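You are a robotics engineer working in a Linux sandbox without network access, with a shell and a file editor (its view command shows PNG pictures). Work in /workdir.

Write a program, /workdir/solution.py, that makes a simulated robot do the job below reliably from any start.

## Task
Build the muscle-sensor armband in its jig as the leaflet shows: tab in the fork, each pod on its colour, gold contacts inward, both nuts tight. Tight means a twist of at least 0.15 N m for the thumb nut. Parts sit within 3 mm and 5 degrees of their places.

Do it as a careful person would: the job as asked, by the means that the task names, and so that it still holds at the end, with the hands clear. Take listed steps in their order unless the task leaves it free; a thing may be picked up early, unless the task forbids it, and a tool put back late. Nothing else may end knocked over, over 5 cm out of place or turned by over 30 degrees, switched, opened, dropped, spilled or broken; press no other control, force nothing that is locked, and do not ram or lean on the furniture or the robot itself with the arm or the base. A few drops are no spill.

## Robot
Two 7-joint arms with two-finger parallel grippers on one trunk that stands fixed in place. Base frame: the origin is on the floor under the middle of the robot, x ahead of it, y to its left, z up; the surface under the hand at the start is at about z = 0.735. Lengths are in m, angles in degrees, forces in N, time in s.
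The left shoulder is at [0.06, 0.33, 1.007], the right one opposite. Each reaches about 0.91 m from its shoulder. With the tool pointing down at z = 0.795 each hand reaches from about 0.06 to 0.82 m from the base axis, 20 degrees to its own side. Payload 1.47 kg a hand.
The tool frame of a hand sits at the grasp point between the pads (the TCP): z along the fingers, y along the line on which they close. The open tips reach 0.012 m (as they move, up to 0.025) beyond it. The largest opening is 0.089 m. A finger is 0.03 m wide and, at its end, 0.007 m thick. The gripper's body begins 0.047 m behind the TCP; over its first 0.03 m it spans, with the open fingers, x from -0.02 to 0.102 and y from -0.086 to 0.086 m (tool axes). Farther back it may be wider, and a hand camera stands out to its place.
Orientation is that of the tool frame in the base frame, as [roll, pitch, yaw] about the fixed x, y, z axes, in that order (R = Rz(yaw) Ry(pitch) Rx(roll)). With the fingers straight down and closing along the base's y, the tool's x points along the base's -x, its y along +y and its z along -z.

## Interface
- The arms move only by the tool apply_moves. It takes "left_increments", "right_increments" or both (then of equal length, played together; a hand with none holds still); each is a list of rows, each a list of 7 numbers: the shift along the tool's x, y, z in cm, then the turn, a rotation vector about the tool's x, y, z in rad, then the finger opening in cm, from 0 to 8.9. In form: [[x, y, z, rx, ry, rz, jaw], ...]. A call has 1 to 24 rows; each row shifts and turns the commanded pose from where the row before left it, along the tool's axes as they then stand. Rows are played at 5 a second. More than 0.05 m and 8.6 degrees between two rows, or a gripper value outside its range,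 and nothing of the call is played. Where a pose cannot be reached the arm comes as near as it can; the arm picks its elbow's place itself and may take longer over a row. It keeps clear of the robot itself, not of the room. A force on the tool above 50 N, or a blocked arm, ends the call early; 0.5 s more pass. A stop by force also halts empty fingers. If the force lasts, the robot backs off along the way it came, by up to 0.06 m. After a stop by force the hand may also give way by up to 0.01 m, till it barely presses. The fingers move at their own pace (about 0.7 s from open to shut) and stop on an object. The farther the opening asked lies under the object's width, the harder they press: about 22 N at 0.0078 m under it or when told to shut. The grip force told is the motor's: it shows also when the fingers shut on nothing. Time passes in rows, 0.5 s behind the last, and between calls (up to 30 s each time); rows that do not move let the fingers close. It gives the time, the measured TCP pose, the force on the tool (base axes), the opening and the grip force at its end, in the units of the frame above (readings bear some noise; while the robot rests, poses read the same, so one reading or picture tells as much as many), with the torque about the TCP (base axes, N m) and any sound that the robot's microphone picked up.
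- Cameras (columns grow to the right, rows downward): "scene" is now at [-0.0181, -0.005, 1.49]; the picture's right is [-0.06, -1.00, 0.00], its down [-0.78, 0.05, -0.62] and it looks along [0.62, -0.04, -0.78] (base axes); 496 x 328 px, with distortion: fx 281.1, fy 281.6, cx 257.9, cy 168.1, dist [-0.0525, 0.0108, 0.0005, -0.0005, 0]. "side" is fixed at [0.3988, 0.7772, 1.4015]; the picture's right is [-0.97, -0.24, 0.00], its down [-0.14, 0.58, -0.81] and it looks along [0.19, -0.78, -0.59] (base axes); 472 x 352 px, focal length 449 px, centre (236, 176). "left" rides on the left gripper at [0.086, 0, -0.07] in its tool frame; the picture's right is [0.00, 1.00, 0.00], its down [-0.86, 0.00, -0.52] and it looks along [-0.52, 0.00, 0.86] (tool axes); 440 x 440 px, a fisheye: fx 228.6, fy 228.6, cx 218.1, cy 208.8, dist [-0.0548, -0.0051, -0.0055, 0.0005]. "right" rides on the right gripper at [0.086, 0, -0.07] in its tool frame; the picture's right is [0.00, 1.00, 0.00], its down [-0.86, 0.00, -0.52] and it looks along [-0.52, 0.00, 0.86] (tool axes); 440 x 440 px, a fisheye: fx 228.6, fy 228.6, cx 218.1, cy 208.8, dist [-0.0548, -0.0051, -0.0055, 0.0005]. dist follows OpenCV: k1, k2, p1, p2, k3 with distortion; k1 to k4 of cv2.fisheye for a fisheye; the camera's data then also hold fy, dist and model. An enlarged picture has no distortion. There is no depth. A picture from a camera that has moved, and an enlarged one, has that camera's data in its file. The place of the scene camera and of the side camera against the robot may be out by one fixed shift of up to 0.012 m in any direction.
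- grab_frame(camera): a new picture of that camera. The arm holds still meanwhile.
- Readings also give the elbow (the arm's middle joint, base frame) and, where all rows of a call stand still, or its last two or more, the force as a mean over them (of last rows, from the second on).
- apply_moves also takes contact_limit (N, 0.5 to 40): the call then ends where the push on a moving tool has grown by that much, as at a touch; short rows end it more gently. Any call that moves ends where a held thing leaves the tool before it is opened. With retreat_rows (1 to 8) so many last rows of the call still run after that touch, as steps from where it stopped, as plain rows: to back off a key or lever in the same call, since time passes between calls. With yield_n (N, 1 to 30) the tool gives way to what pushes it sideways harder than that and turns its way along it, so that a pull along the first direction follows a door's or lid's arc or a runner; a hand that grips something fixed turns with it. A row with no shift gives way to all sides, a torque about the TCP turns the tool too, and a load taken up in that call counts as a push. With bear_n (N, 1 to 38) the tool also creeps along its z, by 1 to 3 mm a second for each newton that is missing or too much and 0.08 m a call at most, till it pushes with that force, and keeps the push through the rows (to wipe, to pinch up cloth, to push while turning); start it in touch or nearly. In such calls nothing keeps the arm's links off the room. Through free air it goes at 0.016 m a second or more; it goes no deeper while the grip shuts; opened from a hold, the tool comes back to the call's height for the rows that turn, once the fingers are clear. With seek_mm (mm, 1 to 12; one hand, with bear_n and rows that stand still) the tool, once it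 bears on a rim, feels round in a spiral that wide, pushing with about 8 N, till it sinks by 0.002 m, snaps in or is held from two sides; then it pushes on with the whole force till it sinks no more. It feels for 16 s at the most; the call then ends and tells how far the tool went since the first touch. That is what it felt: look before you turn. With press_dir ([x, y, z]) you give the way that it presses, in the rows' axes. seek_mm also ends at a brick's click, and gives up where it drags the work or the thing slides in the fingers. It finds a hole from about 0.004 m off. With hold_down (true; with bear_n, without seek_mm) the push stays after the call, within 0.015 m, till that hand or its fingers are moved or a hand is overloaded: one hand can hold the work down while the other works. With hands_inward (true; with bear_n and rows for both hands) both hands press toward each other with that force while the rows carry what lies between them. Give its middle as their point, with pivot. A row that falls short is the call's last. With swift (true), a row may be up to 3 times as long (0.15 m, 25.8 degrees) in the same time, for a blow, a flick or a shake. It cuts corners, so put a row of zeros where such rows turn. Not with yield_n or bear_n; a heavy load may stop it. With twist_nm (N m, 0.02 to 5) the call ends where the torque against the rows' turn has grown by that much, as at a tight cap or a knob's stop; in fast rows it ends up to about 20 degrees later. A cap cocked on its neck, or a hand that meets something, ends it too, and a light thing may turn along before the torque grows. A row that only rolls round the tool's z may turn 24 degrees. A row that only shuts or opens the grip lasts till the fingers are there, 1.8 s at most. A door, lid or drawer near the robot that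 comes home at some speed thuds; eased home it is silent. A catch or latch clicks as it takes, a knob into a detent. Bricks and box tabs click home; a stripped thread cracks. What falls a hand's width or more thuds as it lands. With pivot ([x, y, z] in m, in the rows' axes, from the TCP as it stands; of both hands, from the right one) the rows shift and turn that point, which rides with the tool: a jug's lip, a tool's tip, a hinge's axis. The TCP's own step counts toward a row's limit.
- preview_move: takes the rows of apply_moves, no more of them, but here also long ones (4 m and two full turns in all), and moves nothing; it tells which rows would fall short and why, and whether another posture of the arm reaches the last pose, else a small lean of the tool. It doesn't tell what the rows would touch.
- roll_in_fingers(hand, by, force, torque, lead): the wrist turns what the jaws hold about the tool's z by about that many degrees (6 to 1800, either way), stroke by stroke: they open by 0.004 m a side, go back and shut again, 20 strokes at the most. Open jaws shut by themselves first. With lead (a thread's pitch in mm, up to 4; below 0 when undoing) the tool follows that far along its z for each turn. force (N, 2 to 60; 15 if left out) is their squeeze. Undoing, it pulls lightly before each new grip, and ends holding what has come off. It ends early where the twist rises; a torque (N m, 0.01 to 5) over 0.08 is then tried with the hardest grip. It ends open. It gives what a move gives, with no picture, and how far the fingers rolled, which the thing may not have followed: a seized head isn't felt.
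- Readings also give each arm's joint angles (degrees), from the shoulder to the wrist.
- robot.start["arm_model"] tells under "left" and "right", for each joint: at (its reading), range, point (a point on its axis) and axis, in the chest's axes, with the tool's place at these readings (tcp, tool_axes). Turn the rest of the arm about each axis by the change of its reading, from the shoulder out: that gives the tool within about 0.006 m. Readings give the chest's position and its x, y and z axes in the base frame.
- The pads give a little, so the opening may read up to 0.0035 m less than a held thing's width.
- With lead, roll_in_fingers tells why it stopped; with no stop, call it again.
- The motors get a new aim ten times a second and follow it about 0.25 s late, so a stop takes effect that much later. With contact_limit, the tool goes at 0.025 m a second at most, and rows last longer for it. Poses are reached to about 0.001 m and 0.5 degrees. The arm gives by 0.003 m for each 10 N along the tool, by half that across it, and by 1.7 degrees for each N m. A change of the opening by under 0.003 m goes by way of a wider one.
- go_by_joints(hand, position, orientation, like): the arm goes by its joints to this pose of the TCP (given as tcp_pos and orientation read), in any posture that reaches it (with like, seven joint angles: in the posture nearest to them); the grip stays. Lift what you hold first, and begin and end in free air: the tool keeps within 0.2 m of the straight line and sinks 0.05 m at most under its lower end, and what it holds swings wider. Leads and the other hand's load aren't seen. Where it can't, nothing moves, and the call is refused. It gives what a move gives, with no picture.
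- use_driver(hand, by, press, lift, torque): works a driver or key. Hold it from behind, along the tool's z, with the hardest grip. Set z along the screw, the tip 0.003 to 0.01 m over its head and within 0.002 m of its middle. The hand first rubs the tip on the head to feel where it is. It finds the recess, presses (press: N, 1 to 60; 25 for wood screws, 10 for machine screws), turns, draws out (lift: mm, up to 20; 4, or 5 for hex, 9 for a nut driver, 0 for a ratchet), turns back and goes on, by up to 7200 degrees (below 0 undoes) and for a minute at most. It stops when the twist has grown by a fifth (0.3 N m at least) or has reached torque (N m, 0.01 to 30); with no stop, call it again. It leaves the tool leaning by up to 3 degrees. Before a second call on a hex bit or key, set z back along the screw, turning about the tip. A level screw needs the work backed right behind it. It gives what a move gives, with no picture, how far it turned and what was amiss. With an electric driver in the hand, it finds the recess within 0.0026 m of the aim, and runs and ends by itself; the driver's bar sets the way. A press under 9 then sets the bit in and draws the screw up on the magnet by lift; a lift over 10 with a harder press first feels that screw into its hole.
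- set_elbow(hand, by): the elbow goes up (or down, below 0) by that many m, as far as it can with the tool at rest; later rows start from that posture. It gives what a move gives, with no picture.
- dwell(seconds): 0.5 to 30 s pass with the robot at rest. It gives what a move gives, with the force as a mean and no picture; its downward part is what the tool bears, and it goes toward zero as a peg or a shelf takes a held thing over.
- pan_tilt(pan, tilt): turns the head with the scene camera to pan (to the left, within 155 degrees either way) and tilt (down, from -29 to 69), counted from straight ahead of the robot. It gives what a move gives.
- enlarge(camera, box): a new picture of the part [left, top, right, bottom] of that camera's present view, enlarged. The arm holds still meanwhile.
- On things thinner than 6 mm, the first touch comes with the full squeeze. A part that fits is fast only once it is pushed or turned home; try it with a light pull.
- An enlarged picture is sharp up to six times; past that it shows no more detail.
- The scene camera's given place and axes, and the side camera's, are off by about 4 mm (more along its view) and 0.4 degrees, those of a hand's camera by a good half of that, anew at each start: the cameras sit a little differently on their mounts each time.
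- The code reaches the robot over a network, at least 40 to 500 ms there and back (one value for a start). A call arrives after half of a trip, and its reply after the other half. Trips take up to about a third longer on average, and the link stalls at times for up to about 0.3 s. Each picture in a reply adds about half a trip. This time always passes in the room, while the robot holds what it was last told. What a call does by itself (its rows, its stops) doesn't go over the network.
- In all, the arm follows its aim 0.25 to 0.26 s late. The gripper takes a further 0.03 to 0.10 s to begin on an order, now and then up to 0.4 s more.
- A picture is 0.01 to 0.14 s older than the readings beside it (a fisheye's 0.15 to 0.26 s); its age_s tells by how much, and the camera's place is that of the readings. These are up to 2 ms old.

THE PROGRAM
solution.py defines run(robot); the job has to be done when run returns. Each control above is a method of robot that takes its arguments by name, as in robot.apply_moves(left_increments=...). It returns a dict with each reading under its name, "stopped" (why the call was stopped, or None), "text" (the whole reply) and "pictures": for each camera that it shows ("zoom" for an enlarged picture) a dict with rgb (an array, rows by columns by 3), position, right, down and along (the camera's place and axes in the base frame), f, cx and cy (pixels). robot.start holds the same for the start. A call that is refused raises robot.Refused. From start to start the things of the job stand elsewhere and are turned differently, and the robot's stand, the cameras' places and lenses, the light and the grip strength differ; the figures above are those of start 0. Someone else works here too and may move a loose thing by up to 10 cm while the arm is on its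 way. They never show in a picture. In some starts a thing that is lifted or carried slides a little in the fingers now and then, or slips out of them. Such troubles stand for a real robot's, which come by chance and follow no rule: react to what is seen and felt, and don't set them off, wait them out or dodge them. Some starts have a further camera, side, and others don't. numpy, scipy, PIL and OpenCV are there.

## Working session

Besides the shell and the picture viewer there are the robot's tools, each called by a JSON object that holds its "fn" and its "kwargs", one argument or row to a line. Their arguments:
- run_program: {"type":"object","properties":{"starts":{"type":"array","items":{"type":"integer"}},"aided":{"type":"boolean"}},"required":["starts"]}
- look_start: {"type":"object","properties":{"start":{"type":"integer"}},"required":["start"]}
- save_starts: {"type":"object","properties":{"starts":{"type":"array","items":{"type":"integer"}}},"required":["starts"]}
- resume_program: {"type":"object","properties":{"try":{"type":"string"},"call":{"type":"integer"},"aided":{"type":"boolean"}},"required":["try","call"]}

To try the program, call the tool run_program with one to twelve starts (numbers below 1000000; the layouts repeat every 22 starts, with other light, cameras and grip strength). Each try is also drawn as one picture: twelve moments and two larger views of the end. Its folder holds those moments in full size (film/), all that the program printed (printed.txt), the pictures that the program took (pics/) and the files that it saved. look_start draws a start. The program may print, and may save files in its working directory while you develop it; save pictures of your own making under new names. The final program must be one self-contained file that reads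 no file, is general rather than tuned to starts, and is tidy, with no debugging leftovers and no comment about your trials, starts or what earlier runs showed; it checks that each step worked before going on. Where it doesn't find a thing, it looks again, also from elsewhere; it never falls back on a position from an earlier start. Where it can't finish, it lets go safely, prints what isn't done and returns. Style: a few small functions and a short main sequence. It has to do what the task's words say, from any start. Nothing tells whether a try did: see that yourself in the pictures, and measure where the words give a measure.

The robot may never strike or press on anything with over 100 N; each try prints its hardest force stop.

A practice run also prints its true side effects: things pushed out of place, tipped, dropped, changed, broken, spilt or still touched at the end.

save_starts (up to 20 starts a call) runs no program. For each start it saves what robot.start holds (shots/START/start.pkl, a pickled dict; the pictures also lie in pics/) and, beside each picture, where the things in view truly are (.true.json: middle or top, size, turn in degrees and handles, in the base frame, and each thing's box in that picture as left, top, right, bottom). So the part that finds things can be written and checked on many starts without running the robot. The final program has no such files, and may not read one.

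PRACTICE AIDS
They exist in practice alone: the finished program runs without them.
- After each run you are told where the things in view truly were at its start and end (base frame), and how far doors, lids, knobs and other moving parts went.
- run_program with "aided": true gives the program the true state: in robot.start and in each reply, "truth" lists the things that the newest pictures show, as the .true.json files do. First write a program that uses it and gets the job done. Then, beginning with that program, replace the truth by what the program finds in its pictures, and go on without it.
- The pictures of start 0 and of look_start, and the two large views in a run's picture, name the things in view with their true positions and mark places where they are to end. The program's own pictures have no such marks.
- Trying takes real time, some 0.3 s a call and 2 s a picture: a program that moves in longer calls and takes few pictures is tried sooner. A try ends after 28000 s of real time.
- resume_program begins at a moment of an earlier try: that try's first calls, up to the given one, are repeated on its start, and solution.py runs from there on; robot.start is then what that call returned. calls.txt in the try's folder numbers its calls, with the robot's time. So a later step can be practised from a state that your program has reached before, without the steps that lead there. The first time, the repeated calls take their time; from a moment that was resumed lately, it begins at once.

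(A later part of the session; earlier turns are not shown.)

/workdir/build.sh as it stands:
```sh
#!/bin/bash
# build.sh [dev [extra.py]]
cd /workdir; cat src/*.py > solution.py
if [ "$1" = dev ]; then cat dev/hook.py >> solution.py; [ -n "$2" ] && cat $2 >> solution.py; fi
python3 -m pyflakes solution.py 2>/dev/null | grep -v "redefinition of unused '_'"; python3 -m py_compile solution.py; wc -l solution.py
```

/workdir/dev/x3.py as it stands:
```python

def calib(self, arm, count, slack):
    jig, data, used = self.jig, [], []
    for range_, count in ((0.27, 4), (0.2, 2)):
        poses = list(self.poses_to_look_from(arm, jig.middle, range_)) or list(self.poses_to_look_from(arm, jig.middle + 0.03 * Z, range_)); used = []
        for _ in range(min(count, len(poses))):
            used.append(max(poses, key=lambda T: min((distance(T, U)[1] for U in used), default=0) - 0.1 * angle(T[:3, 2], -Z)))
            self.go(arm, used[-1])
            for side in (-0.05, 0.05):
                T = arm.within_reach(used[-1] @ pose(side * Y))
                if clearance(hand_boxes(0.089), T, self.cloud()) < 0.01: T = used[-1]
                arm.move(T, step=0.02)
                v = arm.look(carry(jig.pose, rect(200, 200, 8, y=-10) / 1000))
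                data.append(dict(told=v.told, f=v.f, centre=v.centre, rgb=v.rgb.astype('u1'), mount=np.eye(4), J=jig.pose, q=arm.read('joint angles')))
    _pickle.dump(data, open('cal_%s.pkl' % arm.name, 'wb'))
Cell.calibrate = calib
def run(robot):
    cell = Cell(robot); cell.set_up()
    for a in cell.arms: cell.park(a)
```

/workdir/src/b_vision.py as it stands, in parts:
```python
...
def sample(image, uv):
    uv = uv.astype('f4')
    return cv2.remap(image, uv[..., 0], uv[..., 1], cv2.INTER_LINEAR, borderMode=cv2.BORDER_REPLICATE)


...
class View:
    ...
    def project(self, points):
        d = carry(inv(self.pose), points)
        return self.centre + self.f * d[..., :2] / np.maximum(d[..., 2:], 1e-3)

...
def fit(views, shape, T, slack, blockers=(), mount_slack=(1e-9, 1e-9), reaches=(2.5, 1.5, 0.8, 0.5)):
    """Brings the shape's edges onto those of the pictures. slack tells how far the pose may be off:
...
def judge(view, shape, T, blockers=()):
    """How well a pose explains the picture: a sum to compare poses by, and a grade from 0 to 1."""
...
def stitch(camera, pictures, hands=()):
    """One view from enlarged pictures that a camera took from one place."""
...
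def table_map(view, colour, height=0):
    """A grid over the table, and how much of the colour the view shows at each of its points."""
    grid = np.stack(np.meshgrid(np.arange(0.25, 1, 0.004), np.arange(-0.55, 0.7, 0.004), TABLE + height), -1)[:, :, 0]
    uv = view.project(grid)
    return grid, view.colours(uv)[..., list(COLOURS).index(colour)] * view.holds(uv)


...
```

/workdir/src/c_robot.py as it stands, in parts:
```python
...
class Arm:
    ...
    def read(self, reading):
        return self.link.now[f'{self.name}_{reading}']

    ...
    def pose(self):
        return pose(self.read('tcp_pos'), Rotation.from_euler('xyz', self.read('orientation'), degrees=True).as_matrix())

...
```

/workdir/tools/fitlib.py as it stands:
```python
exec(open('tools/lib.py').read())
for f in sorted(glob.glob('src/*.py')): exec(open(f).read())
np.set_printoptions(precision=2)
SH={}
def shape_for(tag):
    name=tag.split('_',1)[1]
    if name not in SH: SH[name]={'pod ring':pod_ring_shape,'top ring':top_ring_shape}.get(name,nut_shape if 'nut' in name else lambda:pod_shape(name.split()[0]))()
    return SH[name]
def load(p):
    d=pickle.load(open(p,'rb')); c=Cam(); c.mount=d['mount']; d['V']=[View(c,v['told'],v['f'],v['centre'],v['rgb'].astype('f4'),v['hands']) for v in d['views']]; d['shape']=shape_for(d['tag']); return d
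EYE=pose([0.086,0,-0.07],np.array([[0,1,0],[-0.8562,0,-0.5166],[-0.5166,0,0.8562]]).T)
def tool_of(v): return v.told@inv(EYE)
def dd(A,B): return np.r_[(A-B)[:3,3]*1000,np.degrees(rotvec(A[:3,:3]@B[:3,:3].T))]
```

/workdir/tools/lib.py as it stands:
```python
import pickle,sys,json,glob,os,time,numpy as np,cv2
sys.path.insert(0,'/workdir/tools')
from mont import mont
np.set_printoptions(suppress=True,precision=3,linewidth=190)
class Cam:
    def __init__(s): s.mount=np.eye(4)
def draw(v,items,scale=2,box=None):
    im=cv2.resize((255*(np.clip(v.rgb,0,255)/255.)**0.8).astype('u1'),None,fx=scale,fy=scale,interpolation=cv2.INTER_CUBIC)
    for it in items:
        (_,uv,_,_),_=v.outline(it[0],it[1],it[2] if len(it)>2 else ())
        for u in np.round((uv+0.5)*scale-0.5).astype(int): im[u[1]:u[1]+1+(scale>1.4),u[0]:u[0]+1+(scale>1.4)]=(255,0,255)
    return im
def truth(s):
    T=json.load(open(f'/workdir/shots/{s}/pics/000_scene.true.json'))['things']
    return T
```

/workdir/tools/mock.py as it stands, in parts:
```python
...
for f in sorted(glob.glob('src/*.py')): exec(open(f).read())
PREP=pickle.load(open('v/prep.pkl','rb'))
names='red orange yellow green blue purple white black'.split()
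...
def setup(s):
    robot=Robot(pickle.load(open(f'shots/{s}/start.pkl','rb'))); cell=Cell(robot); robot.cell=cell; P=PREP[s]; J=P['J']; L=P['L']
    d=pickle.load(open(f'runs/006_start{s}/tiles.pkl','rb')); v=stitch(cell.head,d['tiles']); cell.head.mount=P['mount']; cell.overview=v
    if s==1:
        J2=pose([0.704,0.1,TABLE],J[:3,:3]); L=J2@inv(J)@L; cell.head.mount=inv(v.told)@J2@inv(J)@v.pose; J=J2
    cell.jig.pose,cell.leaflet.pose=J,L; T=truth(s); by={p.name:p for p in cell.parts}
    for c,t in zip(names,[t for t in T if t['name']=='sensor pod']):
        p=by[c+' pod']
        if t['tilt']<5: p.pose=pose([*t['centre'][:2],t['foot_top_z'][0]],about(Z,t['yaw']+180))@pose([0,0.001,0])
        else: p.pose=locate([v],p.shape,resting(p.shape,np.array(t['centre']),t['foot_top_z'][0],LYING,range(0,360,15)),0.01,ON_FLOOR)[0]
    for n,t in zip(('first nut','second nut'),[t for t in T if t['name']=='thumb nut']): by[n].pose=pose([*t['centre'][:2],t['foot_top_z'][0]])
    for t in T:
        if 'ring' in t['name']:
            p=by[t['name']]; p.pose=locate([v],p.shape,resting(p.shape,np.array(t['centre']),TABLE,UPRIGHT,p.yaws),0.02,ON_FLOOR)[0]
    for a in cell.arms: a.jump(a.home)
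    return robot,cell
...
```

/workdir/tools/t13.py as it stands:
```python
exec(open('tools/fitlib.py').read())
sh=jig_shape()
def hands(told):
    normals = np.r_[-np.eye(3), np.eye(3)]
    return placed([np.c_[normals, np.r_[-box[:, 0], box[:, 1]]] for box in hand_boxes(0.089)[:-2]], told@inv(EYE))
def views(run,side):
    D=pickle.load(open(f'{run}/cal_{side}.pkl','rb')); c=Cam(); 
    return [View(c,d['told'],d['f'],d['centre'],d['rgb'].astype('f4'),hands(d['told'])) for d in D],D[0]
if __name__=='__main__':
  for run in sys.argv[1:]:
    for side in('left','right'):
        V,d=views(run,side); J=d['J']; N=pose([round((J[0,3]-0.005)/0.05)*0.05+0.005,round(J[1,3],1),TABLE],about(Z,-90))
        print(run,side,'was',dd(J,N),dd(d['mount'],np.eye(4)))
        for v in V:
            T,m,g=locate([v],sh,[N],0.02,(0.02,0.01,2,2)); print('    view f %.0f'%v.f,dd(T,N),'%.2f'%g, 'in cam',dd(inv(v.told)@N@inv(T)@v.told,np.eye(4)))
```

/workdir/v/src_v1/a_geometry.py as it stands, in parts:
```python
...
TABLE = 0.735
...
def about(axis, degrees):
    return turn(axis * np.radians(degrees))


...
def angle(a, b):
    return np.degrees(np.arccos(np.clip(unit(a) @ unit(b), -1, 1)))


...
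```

{"fn": "run_program", "kwargs": {
  "starts": [1,2,3,4],
  "aided": true
}}

```text
start 1: the program ran to its end; ended at 123 s after 74 calls; force stops 0; side effects: none; picture: runs/011_start1/film.png
truly, at the start (base frame, m): pod ring middle [0.66, 0.335, 0.768], turned 59.0 degrees; top ring middle [0.723, -0.279, 0.74], turned 141.0 degrees; sensor pod middle [0.717, -0.054, 0.762], turned -149.0 degrees; sensor pod middle [0.419, -0.125, 0.762], turned 43.0 degrees; sensor pod middle [0.641, 0.156, 0.77], turned -2.0 degrees; sensor pod middle [0.804, 0.021, 0.762], turned -35.0 degrees; sensor pod middle [0.526, 0.009, 0.762], turned 75.0 degrees; sensor pod middle [0.688, 0.054, 0.77], turned -116.0 degrees; sensor pod middle [0.571, 0.142, 0.762], turned 102.0 degrees; sensor pod middle [0.544, -0.103, 0.762], turned 57.0 degrees; thumb nut middle [0.517, 0.056, 0.742], turned -177.0 degrees; thumb nut middle [0.574, 0.054, 0.742], turned 59.0 degrees
truly, at the end (base frame, m): pod ring middle [0.66, 0.335, 0.768], turned 59.0 degrees; top ring middle [0.723, -0.279, 0.74], turned 141.0 degrees; sensor pod middle [0.717, -0.054, 0.762], turned -149.0 degrees; sensor pod middle [0.419, -0.125, 0.762], turned 43.0 degrees; sensor pod middle [0.641, 0.156, 0.77], turned -2.0 degrees; sensor pod middle [0.804, 0.021, 0.762], turned -35.0 degrees; sensor pod middle [0.526, 0.009, 0.762], turned 75.0 degrees; sensor pod middle [0.688, 0.054, 0.77], turned -116.0 degrees; sensor pod middle [0.571, 0.142, 0.762], turned 102.0 degrees; sensor pod middle [0.544, -0.103, 0.762], turned 57.0 degrees; thumb nut middle [0.517, 0.056, 0.742], turned -177.0 degrees; thumb nut middle [0.574, 0.054, 0.742], turned 59.0 degrees

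start 2: the program ran to its end; ended at 135 s after 74 calls; force stops 0; side effects: none; picture: runs/011_start2/film.png
truly, at the start (base frame, m): pod ring middle [0.595, 0.452, 0.768], turned -37.0 degrees; top ring middle [0.461, 0.123, 0.74], turned -136.0 degrees; sensor pod middle [0.626, 0.321, 0.762], turned 153.0 degrees; sensor pod middle [0.653, -0.074, 0.762], turned -141.0 degrees; sensor pod middle [0.821, -0.044, 0.762], turned 138.0 degrees; sensor pod middle [0.626, 0.177, 0.77], turned 80.0 degrees; sensor pod middle [0.476, -0.022, 0.762], turned -2.0 degrees; sensor pod middle [0.889, 0.475, 0.762], turned 151.0 degrees; sensor pod middle [0.762, 0.546, 0.762], turned 41.0 degrees; sensor pod middle [0.704, 0.164, 0.77], turned -141.0 degrees; thumb nut middle [0.474, -0.082, 0.742], turned 157.0 degrees; thumb nut middle [0.665, -0.185, 0.742], turned 132.0 degrees
truly, at the end (base frame, m): pod ring middle [0.595, 0.452, 0.768], turned -37.0 degrees; top ring middle [0.461, 0.123, 0.74], turned -136.0 degrees; sensor pod middle [0.626, 0.321, 0.762], turned 153.0 degrees; sensor pod middle [0.653, -0.074, 0.762], turned -141.0 degrees; sensor pod middle [0.821, -0.044, 0.762], turned 138.0 degrees; sensor pod middle [0.626, 0.177, 0.77], turned 80.0 degrees; sensor pod middle [0.476, -0.022, 0.762], turned -2.0 degrees; sensor pod middle [0.889, 0.475, 0.762], turned 151.0 degrees; sensor pod middle [0.762, 0.546, 0.762], turned 41.0 degrees; sensor pod middle [0.704, 0.164, 0.77], turned -141.0 degrees; thumb nut middle [0.474, -0.082, 0.742], turned 157.0 degrees; thumb nut middle [0.665, -0.185, 0.742], turned 132.0 degrees

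start 3: the program ran to its end; ended at 137 s after 73 calls; force stops 0; side effects: none; picture: runs/011_start3/film.png
truly, at the start (base frame, m): pod ring middle [0.609, 0.295, 0.768], turned 0.0 degrees; top ring middle [0.496, -0.122, 0.74], turned -90.0 degrees; sensor pod middle [0.774, 0.125, 0.762], turned 78.0 degrees; sensor pod middle [0.638, -0.3, 0.762], turned -44.0 degrees; sensor pod middle [0.732, 0.069, 0.77], turned 17.0 degrees; sensor pod middle [0.567, 0.484, 0.762], turned -142.0 degrees; sensor pod middle [0.434, -0.006, 0.762], turned -71.0 degrees; sensor pod middle [0.496, 0.3, 0.762], turned 28.0 degrees; sensor pod middle [0.578, 0.033, 0.77], turned 158.0 degrees; sensor pod middle [0.471, 0.043, 0.762], turned -98.0 degrees; thumb nut middle [0.605, -0.061, 0.742], turned -54.0 degrees; thumb nut middle [0.77, -0.248, 0.742], turned 73.0 degrees; headphones middle [0.905, -0.44, 0.772], turned -80.0 degrees; insulating tape middle [0.955, -0.3, 0.744], turned -90.0 degrees
truly, at the end (base frame, m): pod ring middle [0.609, 0.295, 0.768], turned 0.0 degrees; top ring middle [0.496, -0.122, 0.74], turned -90.0 degrees; sensor pod middle [0.774, 0.125, 0.762], turned 78.0 degrees; sensor pod middle [0.638, -0.3, 0.762], turned -44.0 degrees; sensor pod middle [0.732, 0.069, 0.77], turned 17.0 degrees; sensor pod middle [0.567, 0.484, 0.762], turned -142.0 degrees; sensor pod middle [0.434, -0.006, 0.762], turned -71.0 degrees; sensor pod middle [0.496, 0.3, 0.762], turned 28.0 degrees; sensor pod middle [0.578, 0.033, 0.77], turned 158.0 degrees; sensor pod middle [0.471, 0.043, 0.762], turned -98.0 degrees; thumb nut middle [0.605, -0.061, 0.742], turned -54.0 degrees; thumb nut middle [0.77, -0.248, 0.742],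 turned 73.0 degrees

start 4: the program ran to its end; ended at 116 s after 73 calls; force stops 0; side effects: none; picture: runs/011_start4/film.png
truly, at the start (base frame, m): pod ring middle [0.623, 0.282, 0.768], turned -69.0 degrees; top ring middle [0.641, -0.061, 0.74], turned -153.0 degrees; sensor pod middle [0.766, 0.001, 0.762], turned -124.0 degrees; sensor pod middle [0.632, -0.291, 0.762], turned -75.0 degrees; sensor pod middle [0.561, 0.069, 0.77], turned -147.0 degrees; sensor pod middle [0.704, 0.494, 0.762], turned -147.0 degrees; sensor pod middle [0.472, -0.255, 0.762], turned 42.0 degrees; sensor pod middle [0.5, 0.203, 0.762], turned -113.0 degrees; sensor pod middle [0.691, 0.103, 0.77], turned 126.0 degrees; sensor pod middle [0.606, -0.353, 0.762], turned -37.0 degrees; thumb nut middle [0.813, -0.261, 0.742], turned 151.0 degrees; thumb nut middle [0.474, -0.123, 0.742], turned 140.0 degrees
truly, at the end (base frame, m): pod ring middle [0.623, 0.282, 0.768], turned -69.0 degrees; top ring middle [0.641, -0.061, 0.74], turned -153.0 degrees; sensor pod middle [0.766, 0.001, 0.762], turned -124.0 degrees; sensor pod middle [0.632, -0.291, 0.762], turned -75.0 degrees; sensor pod middle [0.561, 0.069, 0.77], turned -147.0 degrees; sensor pod middle [0.704, 0.494, 0.762], turned -147.0 degrees; sensor pod middle [0.472, -0.255, 0.762], turned 42.0 degrees; sensor pod middle [0.5, 0.203, 0.762], turned -113.0 degrees; sensor pod middle [0.691, 0.103, 0.77], turned 126.0 degrees; sensor pod middle [0.606, -0.353, 0.762], turned -37.0 degrees; thumb nut middle [0.813, -0.261, 0.742], turned 151.0 degrees; thumb nut middle [0.474, -0.123, 0.742], turned 140.0 degrees
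```

```bash
cd /workdir && cat > tools/t15.py <<'E'
exec(open('tools/t13.py').read().split("if __name__")[0])
R=(6,4,3,2,1.5,1,0.8,0.5,0.5)
for run in sorted(glob.glob('runs/011_*')):
    for side in('left','right'):
        V,d=views(run,side); J=d['J']; N=pose([round((J[0,3]-0.005)/0.05)*0.05+0.005,round(J[1,3],1),TABLE],about(Z,-90))
        J=fit(V,sh,N,(0.02,0.01,0.5,2),(),(0.003,0.4),R)
        print(run[5:],side,'J',dd(J,N),'mount',dd(V[0].camera.mount,np.eye(4)),'g%.2f'%np.mean([judge(v,sh,J)[1] for v in V]))
        if run[-1] in '14':
          for v in V:
            T=fit([v],sh,J,(0.02,0.01,1e-3,2)); t=tool_of(v)
            print('      yaw %4.0f tilt %2.0f z %.0f'%(np.degrees(np.arctan2(t[1,0],t[0,0])),angle(t[:3,2],-Z),t[2,3]*1000),dd(T,J)[[0,1,2,5]],'%.2f %.2f'%(judge(v,sh,J)[1],judge(v,sh,T)[1]))
E
OMP_NUM_THREADS=1 python3 tools/t15.py; grep -h "right" runs/011_start2/log.txt | grep -o "elbow.*\|ey [-0-9.]*" | tr '\n' ' '
```

```text
011_start1 left J [ 0.21  1.03  1.29 -0.15  0.25 -0.09] mount [-0.23 -0.24 -1.47  0.3  -0.01  0.09] g0.57
      yaw  180 tilt  0 z 907 [ 0.07 -0.97 -0.06  0.13] 0.50 0.67
      yaw  180 tilt  0 z 907 [ 0.25 -0.04 -0.48  0.11] 0.63 0.64
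      yaw    1 tilt 15 z 909 [-0.03  0.28  0.31  0.  ] 0.67 0.69
      yaw    1 tilt 15 z 915 [-0.31  0.26 -0.63  0.29] 0.58 0.60
      yaw   90 tilt  0 z 905 [0.03 0.32 0.68 0.02] 0.52 0.55
      yaw   90 tilt  0 z 905 [0.39 0.55 0.72 0.12] 0.50 0.54
      yaw  -91 tilt 15 z 916 [ 0.58 -0.14  1.23 -0.03] 0.55 0.66
      yaw  -91 tilt 15 z 892 [-0.01 -0.02 -0.07  0.07] 0.68 0.69
      yaw  180 tilt  0 z 875 [-0.42 -0.59  0.71  0.14] 0.62 0.73
      yaw  180 tilt  0 z 876 [ 0.05 -1.28  0.36 -0.19] 0.50 0.66
      yaw    1 tilt 15 z 873 [ 0.19 -0.24  0.93 -0.04] 0.53 0.71
      yaw    1 tilt 15 z 880 [0.32 0.21 0.61 0.27] 0.57 0.65
011_start1 right J [ 0.18  0.71 -0.06 -0.01  0.25  0.16] mount [-0.48  0.72 -7.78 -0.13 -0.02 -0.07] g0.59
      yaw  179 tilt 15 z 882 [-0.95  0.17  0.61  0.07] 0.57 0.75
      yaw  179 tilt 15 z 895 [-0.79 -0.04  0.35 -0.01] 0.62 0.73
      yaw   -4 tilt 30 z 920 [-0.16  0.05 -0.35 -0.  ] 0.70 0.72
      yaw   -4 tilt 30 z 893 [-0.1   0.33 -0.31 -0.06] 0.66 0.66
      yaw  -89 tilt 15 z 903 [ 0.16  0.05 -1.04  0.03] 0.47 0.62
      yaw  -89 tilt 15 z 883 [0.32 0.52 0.68 0.11] 0.42 0.65
      yaw   94 tilt 30 z 877 [-0.32  0.09  0.67  0.  ] 0.60 0.64
      yaw   94 tilt 30 z 920 [ 0.05 -0.57  0.   -0.07] 0.69 0.76
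      yaw  179 tilt 15 z 860 [ 0.34 -0.21  0.31  0.12] 0.59 0.66
      yaw  179 tilt 15 z 875 [-0.04  0.38 -0.12 -0.1 ] 0.57 0.64
      yaw   30 tilt 30 z 873 [ 0.03 -0.33  0.07 -0.01] 0.66 0.68
      yaw   30 tilt 30 z 868 [-0.75  0.53 -0.03 -0.04] 0.57 0.76
011_start2 left J [-0.19  0.08 -0.67 -0.1  -0.06 -0.03] mount [-1.98  0.59  1.51  0.09 -0.01  0.04] g0.64
011_start2 right J [-0.15 -0.67  0.21 -0.16 -0.01  0.04] mount [-0.77  1.11 -0.76  0.23 -0.05 -0.03] g0.58
011_start3 left J [0.72 1.2  0.66 0.01 0.   0.09] mount [ 3.44 -1.94 -2.04 -0.07 -0.14 -0.09] g0.64
011_start3 right J [ 0.2   1.34 -0.82  0.08  0.05  0.  ] mount [ 0.14  0.48 -1.55 -0.18 -0.18 -0.09] g0.65
011_start4 left J [ 0.98  0.05 -2.36 -0.13  0.06 -0.18] mount [2.02 0.01 5.04 0.28 0.02 0.13] g0.56
      yaw  180 tilt  0 z 905 [0.49 0.15 0.03 0.09] 0.60 0.66
      yaw  180 tilt  0 z 905 [ 1.15  0.49  1.45 -0.14] 0.29 0.66
      yaw    1 tilt 15 z 908 [-0.02 -0.94  0.23  0.05] 0.52 0.72
      yaw    1 tilt 15 z 918 [ 0.04 -0.26  0.21  0.04] 0.66 0.69
      yaw   90 tilt  0 z 906 [-0.11  0.03  0.54 -0.17] 0.60 0.66
      yaw   90 tilt  0 z 905 [-0.18 -0.29 -0.23 -0.07] 0.69 0.71
      yaw  -90 tilt  0 z 904 [-0.1   0.16 -0.44  0.09] 0.55 0.57
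      yaw  -90 tilt  0 z 905 [ 0.08 -0.04  0.02  0.02] 0.60 0.61
      yaw  180 tilt  0 z 876 [ 0.01  0.3  -0.52  0.06] 0.72 0.79
      yaw  180 tilt  0 z 875 [-0.    0.09 -0.12 -0.09] 0.73 0.76
      yaw   -0 tilt  0 z 874 [0.16 0.56 0.01 0.17] 0.42 0.52
      yaw   -0 tilt  0 z 875 [-0.34  0.89 -0.78  0.13] 0.38 0.52
011_start4 right J [ 1.46  0.52 -2.76 -0.13  0.11  0.01] mount [ 3.4   1.11  1.89  0.1  -0.13 -0.14] g0.55
      yaw  180 tilt  0 z 905 [0.28 0.2  0.31 0.02] 0.56 0.63
      yaw  180 tilt  0 z 905 [ 0.28 -1.03 -1.73  0.04] 0.54 0.64
      yaw   -1 tilt 15 z 919 [-0.33  0.19 -0.91  0.03] 0.52 0.58
      yaw   -1 tilt 15 z 904 [ 0.04 -0.02 -0.84 -0.01] 0.54 0.57
      yaw  -89 tilt 15 z 901 [-0.16 -0.1  -0.8  -0.19] 0.46 0.57
      yaw  -89 tilt 15 z 881 [-0.68 -0.28  0.5  -0.03] 0.56 0.61
      yaw   91 tilt 15 z 897 [-0.16  0.09  0.22  0.08] 0.77 0.80
      yaw   91 tilt 15 z 918 [ 0.72 -0.01  1.29  0.04] 0.62 0.75
      yaw  179 tilt 15 z 861 [ 0.48 -0.27  0.18  0.07] 0.54 0.59
      yaw  179 tilt 15 z 875 [ 0.01  0.06  0.37 -0.31] 0.57 0.61
      yaw   -1 tilt 15 z 883 [ 0.08  0.86  0.48 -0.12] 0.41 0.56
      yaw   -1 tilt 15 z 870 [0.11 0.28 0.87 0.17] 0.46 0.56
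elbow [-0.1541, -0.3295, 1.2117] elbow [0.2349, -0.1576, 1.1749] ey -0.18 ey -0.13 elbow [0.2419, -0.1799, 1.1873] ey -0.16 ey -0.20 elbow [0.2531, -0.1723, 1.1746] ey -0.16 ey -0.18 elbow [0.2275, -0.1646, 1.1864] ey -0.16 ey -0.16 elbow [0.2681, -0.1397, 1.1064] ey -0.17 ey -0.12 elbow [0.2421, -0.1671, 1.1739] ey -0.16 ey -0.15 ey -0.18 elbow [-0.1538, -0.3306, 1.2136] 
```

```bash
cd /workdir && sed -i 's/^                v = arm.look(carry/                self.link("dwell", seconds=1.0); v = arm.look(carry/' dev/x3.py && ./build.sh dev dev/x3.py; sed -i "s/runs\/011_\*/runs\/%s_*'%sys.argv[1]+'/" tools/t15.py; grep glob tools/t15.py
```

```text
1267 solution.py
for run in sorted(glob.glob('runs/%s_*'%sys.argv[1]+'')):
```

{"fn": "run_program", "kwargs": {
  "starts": [1,4],
  "aided": true
}}

```text
start 1: the program ran to its end; ended at 169 s after 98 calls; force stops 0; side effects: none; picture: runs/012_start1/film.png
truly, at the start (base frame, m): pod ring middle [0.66, 0.335, 0.768], turned 59.0 degrees; top ring middle [0.723, -0.279, 0.74], turned 141.0 degrees; sensor pod middle [0.717, -0.054, 0.762], turned -149.0 degrees; sensor pod middle [0.419, -0.125, 0.762], turned 43.0 degrees; sensor pod middle [0.641, 0.156, 0.77], turned -2.0 degrees; sensor pod middle [0.804, 0.021, 0.762], turned -35.0 degrees; sensor pod middle [0.526, 0.009, 0.762], turned 75.0 degrees; sensor pod middle [0.688, 0.054, 0.77], turned -116.0 degrees; sensor pod middle [0.571, 0.142, 0.762], turned 102.0 degrees; sensor pod middle [0.544, -0.103, 0.762], turned 57.0 degrees; thumb nut middle [0.517, 0.056, 0.742], turned -177.0 degrees; thumb nut middle [0.574, 0.054, 0.742], turned 59.0 degrees
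truly, at the end (base frame, m): pod ring middle [0.66, 0.335, 0.768], turned 59.0 degrees; top ring middle [0.723, -0.279, 0.74], turned 141.0 degrees; sensor pod middle [0.717, -0.054, 0.762], turned -149.0 degrees; sensor pod middle [0.419, -0.125, 0.762], turned 43.0 degrees; sensor pod middle [0.641, 0.156, 0.77], turned -2.0 degrees; sensor pod middle [0.804, 0.021, 0.762], turned -35.0 degrees; sensor pod middle [0.526, 0.009, 0.762], turned 75.0 degrees; sensor pod middle [0.688, 0.054, 0.77], turned -116.0 degrees; sensor pod middle [0.571, 0.142, 0.762], turned 102.0 degrees; sensor pod middle [0.544, -0.103, 0.762], turned 57.0 degrees; thumb nut middle [0.517, 0.056, 0.742], turned -177.0 degrees; thumb nut middle [0.574, 0.054, 0.742], turned 59.0 degrees

start 4: the program ran to its end; ended at 157 s after 97 calls; force stops 0; side effects: none; picture: runs/012_start4/film.png
truly, at the start (base frame, m): pod ring middle [0.623, 0.282, 0.768], turned -69.0 degrees; top ring middle [0.641, -0.061, 0.74], turned -153.0 degrees; sensor pod middle [0.766, 0.001, 0.762], turned -124.0 degrees; sensor pod middle [0.632, -0.291, 0.762], turned -75.0 degrees; sensor pod middle [0.561, 0.069, 0.77], turned -147.0 degrees; sensor pod middle [0.704, 0.494, 0.762], turned -147.0 degrees; sensor pod middle [0.472, -0.255, 0.762], turned 42.0 degrees; sensor pod middle [0.5, 0.203, 0.762], turned -113.0 degrees; sensor pod middle [0.691, 0.103, 0.77], turned 126.0 degrees; sensor pod middle [0.606, -0.353, 0.762], turned -37.0 degrees; thumb nut middle [0.813, -0.261, 0.742], turned 151.0 degrees; thumb nut middle [0.474, -0.123, 0.742], turned 140.0 degrees
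truly, at the end (base frame, m): pod ring middle [0.623, 0.282, 0.768], turned -69.0 degrees; top ring middle [0.641, -0.061, 0.74], turned -153.0 degrees; sensor pod middle [0.766, 0.001, 0.762], turned -124.0 degrees; sensor pod middle [0.632, -0.291, 0.762], turned -75.0 degrees; sensor pod middle [0.561, 0.069, 0.77], turned -147.0 degrees; sensor pod middle [0.704, 0.494, 0.762], turned -147.0 degrees; sensor pod middle [0.472, -0.255, 0.762], turned 42.0 degrees; sensor pod middle [0.5, 0.203, 0.762], turned -113.0 degrees; sensor pod middle [0.691, 0.103, 0.77], turned 126.0 degrees; sensor pod middle [0.606, -0.353, 0.762], turned -37.0 degrees; thumb nut middle [0.813, -0.261, 0.742], turned 151.0 degrees; thumb nut middle [0.474, -0.123, 0.742], turned 140.0 degrees
```

```bash
cd /workdir && OMP_NUM_THREADS=1 python3 tools/t15.py 012; cat runs/012_start4/pics/$(ls runs/012_start4/pics | grep json | grep -v true | tail -1)
```

```text
012_start1 left J [ 0.06  0.58  1.73 -0.08  0.2   0.01] mount [ 0.2  -2.03 -1.58 -0.04 -0.08  0.05] g0.62
      yaw  180 tilt  0 z 906 [ 0.11  0.09 -0.13  0.1 ] 0.70 0.71
      yaw  180 tilt  0 z 907 [-0.05 -0.46 -0.06 -0.27] 0.66 0.69
      yaw    0 tilt 15 z 910 [ 0.04  0.08  0.42 -0.01] 0.68 0.72
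      yaw    0 tilt 15 z 916 [0.06 0.36 0.14 0.15] 0.58 0.63
      yaw   90 tilt  0 z 904 [-0.08  0.04 -0.03 -0.12] 0.55 0.54
      yaw   90 tilt  0 z 905 [ 0.23  0.27  0.31 -0.13] 0.51 0.55
      yaw  -90 tilt 15 z 915 [ 0.09  0.15 -0.27 -0.01] 0.63 0.65
      yaw  -90 tilt 15 z 892 [-0.12  0.08 -0.05 -0.06] 0.68 0.69
      yaw -180 tilt  0 z 875 [-0.34 -0.08  0.12  0.13] 0.65 0.75
      yaw -180 tilt  0 z 876 [-0.09 -0.19 -0.01 -0.24] 0.67 0.71
      yaw    1 tilt 15 z 873 [0.76 0.48 0.94 0.07] 0.59 0.75
      yaw    1 tilt 15 z 881 [ 0.72 -0.06  0.91  0.02] 0.54 0.69
012_start1 right J [-0.19  0.69  0.07 -0.07  0.17  0.05] mount [-0.22  1.08 -7.84 -0.04 -0.04  0.02] g0.66
      yaw  179 tilt 15 z 882 [-0.26  0.08  0.35  0.05] 0.74 0.75
      yaw  179 tilt 15 z 895 [-0.33 -0.1   0.13 -0.01] 0.69 0.72
      yaw   -4 tilt 30 z 921 [ 0.02 -0.12  0.16 -0.  ] 0.72 0.73
      yaw   -4 tilt 30 z 893 [-0.41  0.76 -0.81 -0.01] 0.64 0.68
      yaw  -89 tilt 15 z 902 [-0.01  0.19 -0.25  0.05] 0.59 0.60
      yaw  -89 tilt 15 z 882 [0.12 0.67 0.11 0.1 ] 0.53 0.64
      yaw   93 tilt 30 z 877 [ 0.37 -0.09 -0.1  -0.08] 0.63 0.64
      yaw   93 tilt 30 z 920 [ 0.13 -0.36 -0.18 -0.02] 0.73 0.76
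      yaw  179 tilt 15 z 859 [ 0.16  0.12 -0.16  0.09] 0.63 0.66
      yaw  179 tilt 15 z 876 [ 0.37 -0.11 -0.27 -0.11] 0.61 0.64
      yaw   29 tilt 30 z 873 [-0.2  -0.04  0.04 -0.02] 0.67 0.68
      yaw   29 tilt 30 z 869 [ 0.29  0.14  0.13 -0.03] 0.74 0.77
012_start4 left J [ 0.94 -0.1   0.15 -0.08  0.04  0.04] mount [ 1.87  0.07  3.06  0.09  0.08 -0.05] g0.63
      yaw  180 tilt  0 z 905 [ 0.14  0.09 -0.04  0.09] 0.68 0.68
      yaw  180 tilt  0 z 906 [ 0.21 -0.18  0.15 -0.17] 0.63 0.67
      yaw    0 tilt 15 z 908 [-0.05 -0.24 -0.05  0.03] 0.69 0.71
      yaw    0 tilt 15 z 918 [-0.03  0.01 -0.12  0.03] 0.69 0.69
      yaw   90 tilt  0 z 906 [-0.16 -0.07  0.14 -0.15] 0.63 0.65
      yaw   90 tilt  0 z 905 [ 0.02 -0.01  0.21 -0.11] 0.66 0.68
      yaw  -90 tilt  0 z 905 [ 0.06  0.07 -0.22  0.08] 0.53 0.56
      yaw  -90 tilt  0 z 906 [ 0.02 -0.01 -0.1   0.12] 0.54 0.55
      yaw  180 tilt  0 z 876 [ 0.07  0.32 -0.05  0.08] 0.77 0.81
      yaw  180 tilt  0 z 875 [ 0.08 -0.15 -0.22 -0.12] 0.76 0.76
      yaw   -0 tilt  0 z 874 [ 0.13  0.12 -0.08  0.09] 0.50 0.52
      yaw   -0 tilt  0 z 875 [-0.43  0.17 -0.46  0.05] 0.48 0.52
012_start4 right J [ 0.93  0.39 -0.64 -0.1   0.   -0.09] mount [ 1.91  0.69  0.29 -0.22  0.12 -0.02] g0.62
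      yaw  180 tilt  0 z 905 [0.13 0.09 0.02 0.11] 0.66 0.67
      yaw  180 tilt  0 z 905 [-0.2  -0.16  0.17 -0.18] 0.59 0.61
      yaw   -1 tilt 15 z 919 [-0.08 -0.06 -0.31  0.08] 0.59 0.61
      yaw   -1 tilt 15 z 904 [-0.3   0.2  -0.34  0.08] 0.61 0.64
      yaw  -89 tilt 15 z 901 [ 0.03 -0.38 -0.57 -0.02] 0.51 0.55
      yaw  -89 tilt 15 z 881 [-0.36 -0.74  0.31  0.  ] 0.55 0.58
      yaw   91 tilt 15 z 897 [-0.12 -0.25  0.39  0.04] 0.70 0.80
      yaw   91 tilt 15 z 917 [ 0.07  0.03  0.13 -0.02] 0.77 0.77
      yaw  179 tilt 15 z 860 [-0.31 -0.17  0.25  0.05] 0.63 0.64
      yaw  179 tilt 15 z 875 [ 0.22 -0.18 -0.   -0.26] 0.58 0.62
      yaw   -1 tilt 15 z 883 [ 0.17  0.23  0.45 -0.  ] 0.57 0.60
      yaw   -1 tilt 15 z 870 [ 0.18 -0.1   0.21  0.03] 0.62 0.64
{"position": [0.729, 0.0207, 0.9558], "right": [0.014, -0.9891, -0.1463], "down": [-0.9457, -0.0605, 0.319], "along": [-0.3245, 0.1339, -0.9363], "f": 443.4, "cx": 302.8, "cy": 236.1, "age_s": 0.204}
```

```bash
cd /workdir && cat > tools/t16.py <<'E'
exec(open('tools/t13.py').read().split("if __name__")[0])
R=(6,4,3,2,1.5,1,0.8,0.5,0.5)
for run in sorted(glob.glob('runs/012_*'))+sorted(glob.glob('runs/011_start[23]')):
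  for ms in ((0.003,0.4),(0.002,0.1),(0.001,0.05)):
    out=[]
    for i,side in enumerate(('left','right')):
        V,d=views(run,side); V=V[:6-2*i]
        if i==0: J=d['J']; N=pose([round((J[0,3]-0.005)/0.05)*0.05+0.005,round(J[1,3],1),TABLE],about(Z,-90)); out.append(str(dd(J,N)[[0,1,5]]))
        J=fit(V,sh,J,(0.02,0.0002,0.005,2) if i==0 else (1e-5,1e-5,1e-3,1e-3),(),ms,(10,8)+R)
        out.append('%s %s g%.2f'%(side[0],dd(V[0].camera.mount,np.eye(4)),np.mean([judge(v,sh,J)[1] for v in V])))
    print(run[5:],dd(J,N)[[0,1,2,5]],*out)
E
OMP_NUM_THREADS=1 python3 tools/t16.py; python3 - <<'E'
exec(open('tools/fitlib.py').read())
PREP=pickle.load(open('v/prep.pkl','rb')); ims=[]
for s in (0,1,2,3,6,9):
    d=pickle.load(open(f'runs/006_start{s}/tiles.pkl','rb')); c=Cam(); v=stitch(c,d['tiles']); c.mount=PREP[s]['mount']
    g,t=table_map(v,'table'); im=sample(v.rgb,v.project(g)); 
    share=(t[:,25:125]>0.5).mean(1); print(s,PREP[s]['J'][1,3],g[np.argmax(share>0.3),0,1],share[:40:2].round(1))
    ims.append(np.hstack([im[::-1,::-1].transpose(1,0,2),np.repeat(t[::-1,::-1].T[...,None]*255,3,2)]))
cv2.imwrite('v/m.jpg',np.vstack([np.hstack(ims[i:i+2]) for i in (0,2,4)])[...,::-1])
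E
```

```text
012_start1 [13.75  0.61  0.02 -0.03] [18.96  7.63  0.07] l [ 0.24 -7.1  -0.19 -0.72 -0.1   0.18] g0.33 r [ 2.64  4.65 -5.69  0.36 -0.6   0.17] g0.31
012_start1 [13.94  0.53 -0.   -0.03] [18.96  7.63  0.07] l [ 0.4  -3.46  0.14  0.08 -0.11  0.06] g0.31 r [ 0.48  3.95 -7.03 -0.08 -0.17 -0.08] g0.30
012_start1 [13.96  0.53  0.05 -0.  ] [18.96  7.63  0.07] l [ 0.1  -3.53  0.09  0.05 -0.05  0.04] g0.31 r [-0.15  4.02 -7.03 -0.09 -0.06 -0.03] g0.30
012_start4 [ 0.94 -0.23  0.17  0.01] [ 6.55 -3.71 -0.36] l [ 1.66 -0.06  3.1   0.07  0.12 -0.04] g0.66 r [ 2.98  0.18 -0.85 -0.35  0.    0.03] g0.54
012_start4 [ 0.94 -0.22  0.19 -0.01] [ 6.55 -3.71 -0.36] l [ 1.76 -0.1   3.09  0.06  0.11 -0.03] g0.66 r [ 2.68  1.05 -1.06 -0.19  0.06  0.04] g0.53
012_start4 [ 0.94 -0.21  0.27 -0.03] [ 6.55 -3.71 -0.36] l [ 1.9  -0.19  3.    0.04  0.08 -0.02] g0.66 r [ 2.76  1.82 -1.48 -0.05  0.02  0.03] g0.54
011_start2 [-1.04  2.38 -0.39 -0.13] [ 2.57 10.59  0.37] l [ 3.03 -4.23  0.29 -0.77 -0.62  0.1 ] g0.43 r [-3.01  1.18 -1.81  0.34 -0.07  0.2 ] g0.48
011_start2 [-1.05  1.07 -0.13 -0.08] [ 2.57 10.59  0.37] l [-0.78 -0.76  0.2  -0.01 -0.12  0.19] g0.46 r [-1.59  0.55 -1.99  0.16 -0.13  0.14] g0.47
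011_start2 [-0.98  1.04 -0.16  0.04] [ 2.57 10.59  0.37] l [-1.15 -0.88  0.14 -0.03 -0.05  0.11] g0.47 r [-1.72  0.01 -1.66  0.04 -0.09  0.06] g0.46
011_start3 [0.74 1.23 0.43 0.13] [4.89 4.76 0.09] l [ 3.11 -2.6  -1.62 -0.15 -0.05 -0.06] g0.65 r [-0.3   2.19 -3.06  0.01 -0.2  -0.22] g0.58
011_start3 [0.75 1.23 0.42 0.12] [4.89 4.76 0.09] l [ 3.06 -2.51 -1.62 -0.13 -0.04 -0.05] g0.65 r [-0.58  2.2  -3.04  0.01 -0.15 -0.19] g0.58
011_start3 [0.75 1.22 0.37 0.1 ] [4.89 4.76 0.09] l [ 2.89 -2.31 -1.59 -0.08 -0.01 -0.04] g0.65 r [-0.98  1.96 -2.9  -0.02 -0.07 -0.12] g0.58
0 0.0007528340270148547 -0.55 [0.5 0.5 0.6 0.6 0.7 0.8 0.8 0.9 0.9 0.9 0.9 0.9 0.9 0.9 0.9 0.9 0.9 0.9 0.9 0.9]
1 0.09851053523444378 -0.55 [0.5 0.5 0.6 0.6 0.7 0.8 0.8 0.9 0.9 0.9 0.9 0.9 0.9 0.9 0.9 0.9 0.9 0.9 0.9 0.9]
2 0.20069492112906961 -0.44599999999999995 [0.  0.  0.  0.  0.  0.  0.  0.  0.  0.  0.  0.  0.  0.9 0.9 0.9 0.9 0.9 0.9 0.9]
3 0.10014408936279653 -0.546 [0.  0.6 0.6 0.7 0.7 0.8 0.8 0.9 0.9 0.9 0.9 0.9 0.9 0.9 0.9 0.9 0.9 0.9 0.9 1. ]
6 0.10014263580077117 -0.546 [0.  0.5 0.6 0.6 0.7 0.7 0.8 0.9 0.9 0.9 0.9 0.9 0.9 1.  1.  1.  1.  1.  1.  1. ]
9 9.360092953747141e-05 -0.55 [0.5 0.5 0.6 0.7 0.7 0.8 0.8 0.9 0.9 0.9 0.9 0.9 0.9 0.9 0.9 0.9 0.9 0.9 0.9 0.9][ WARN:0@4.641] global loadsave.cpp:1063 imwrite_ Unsupported depth image for selected encoder is fallbacked to CV_8U.
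```

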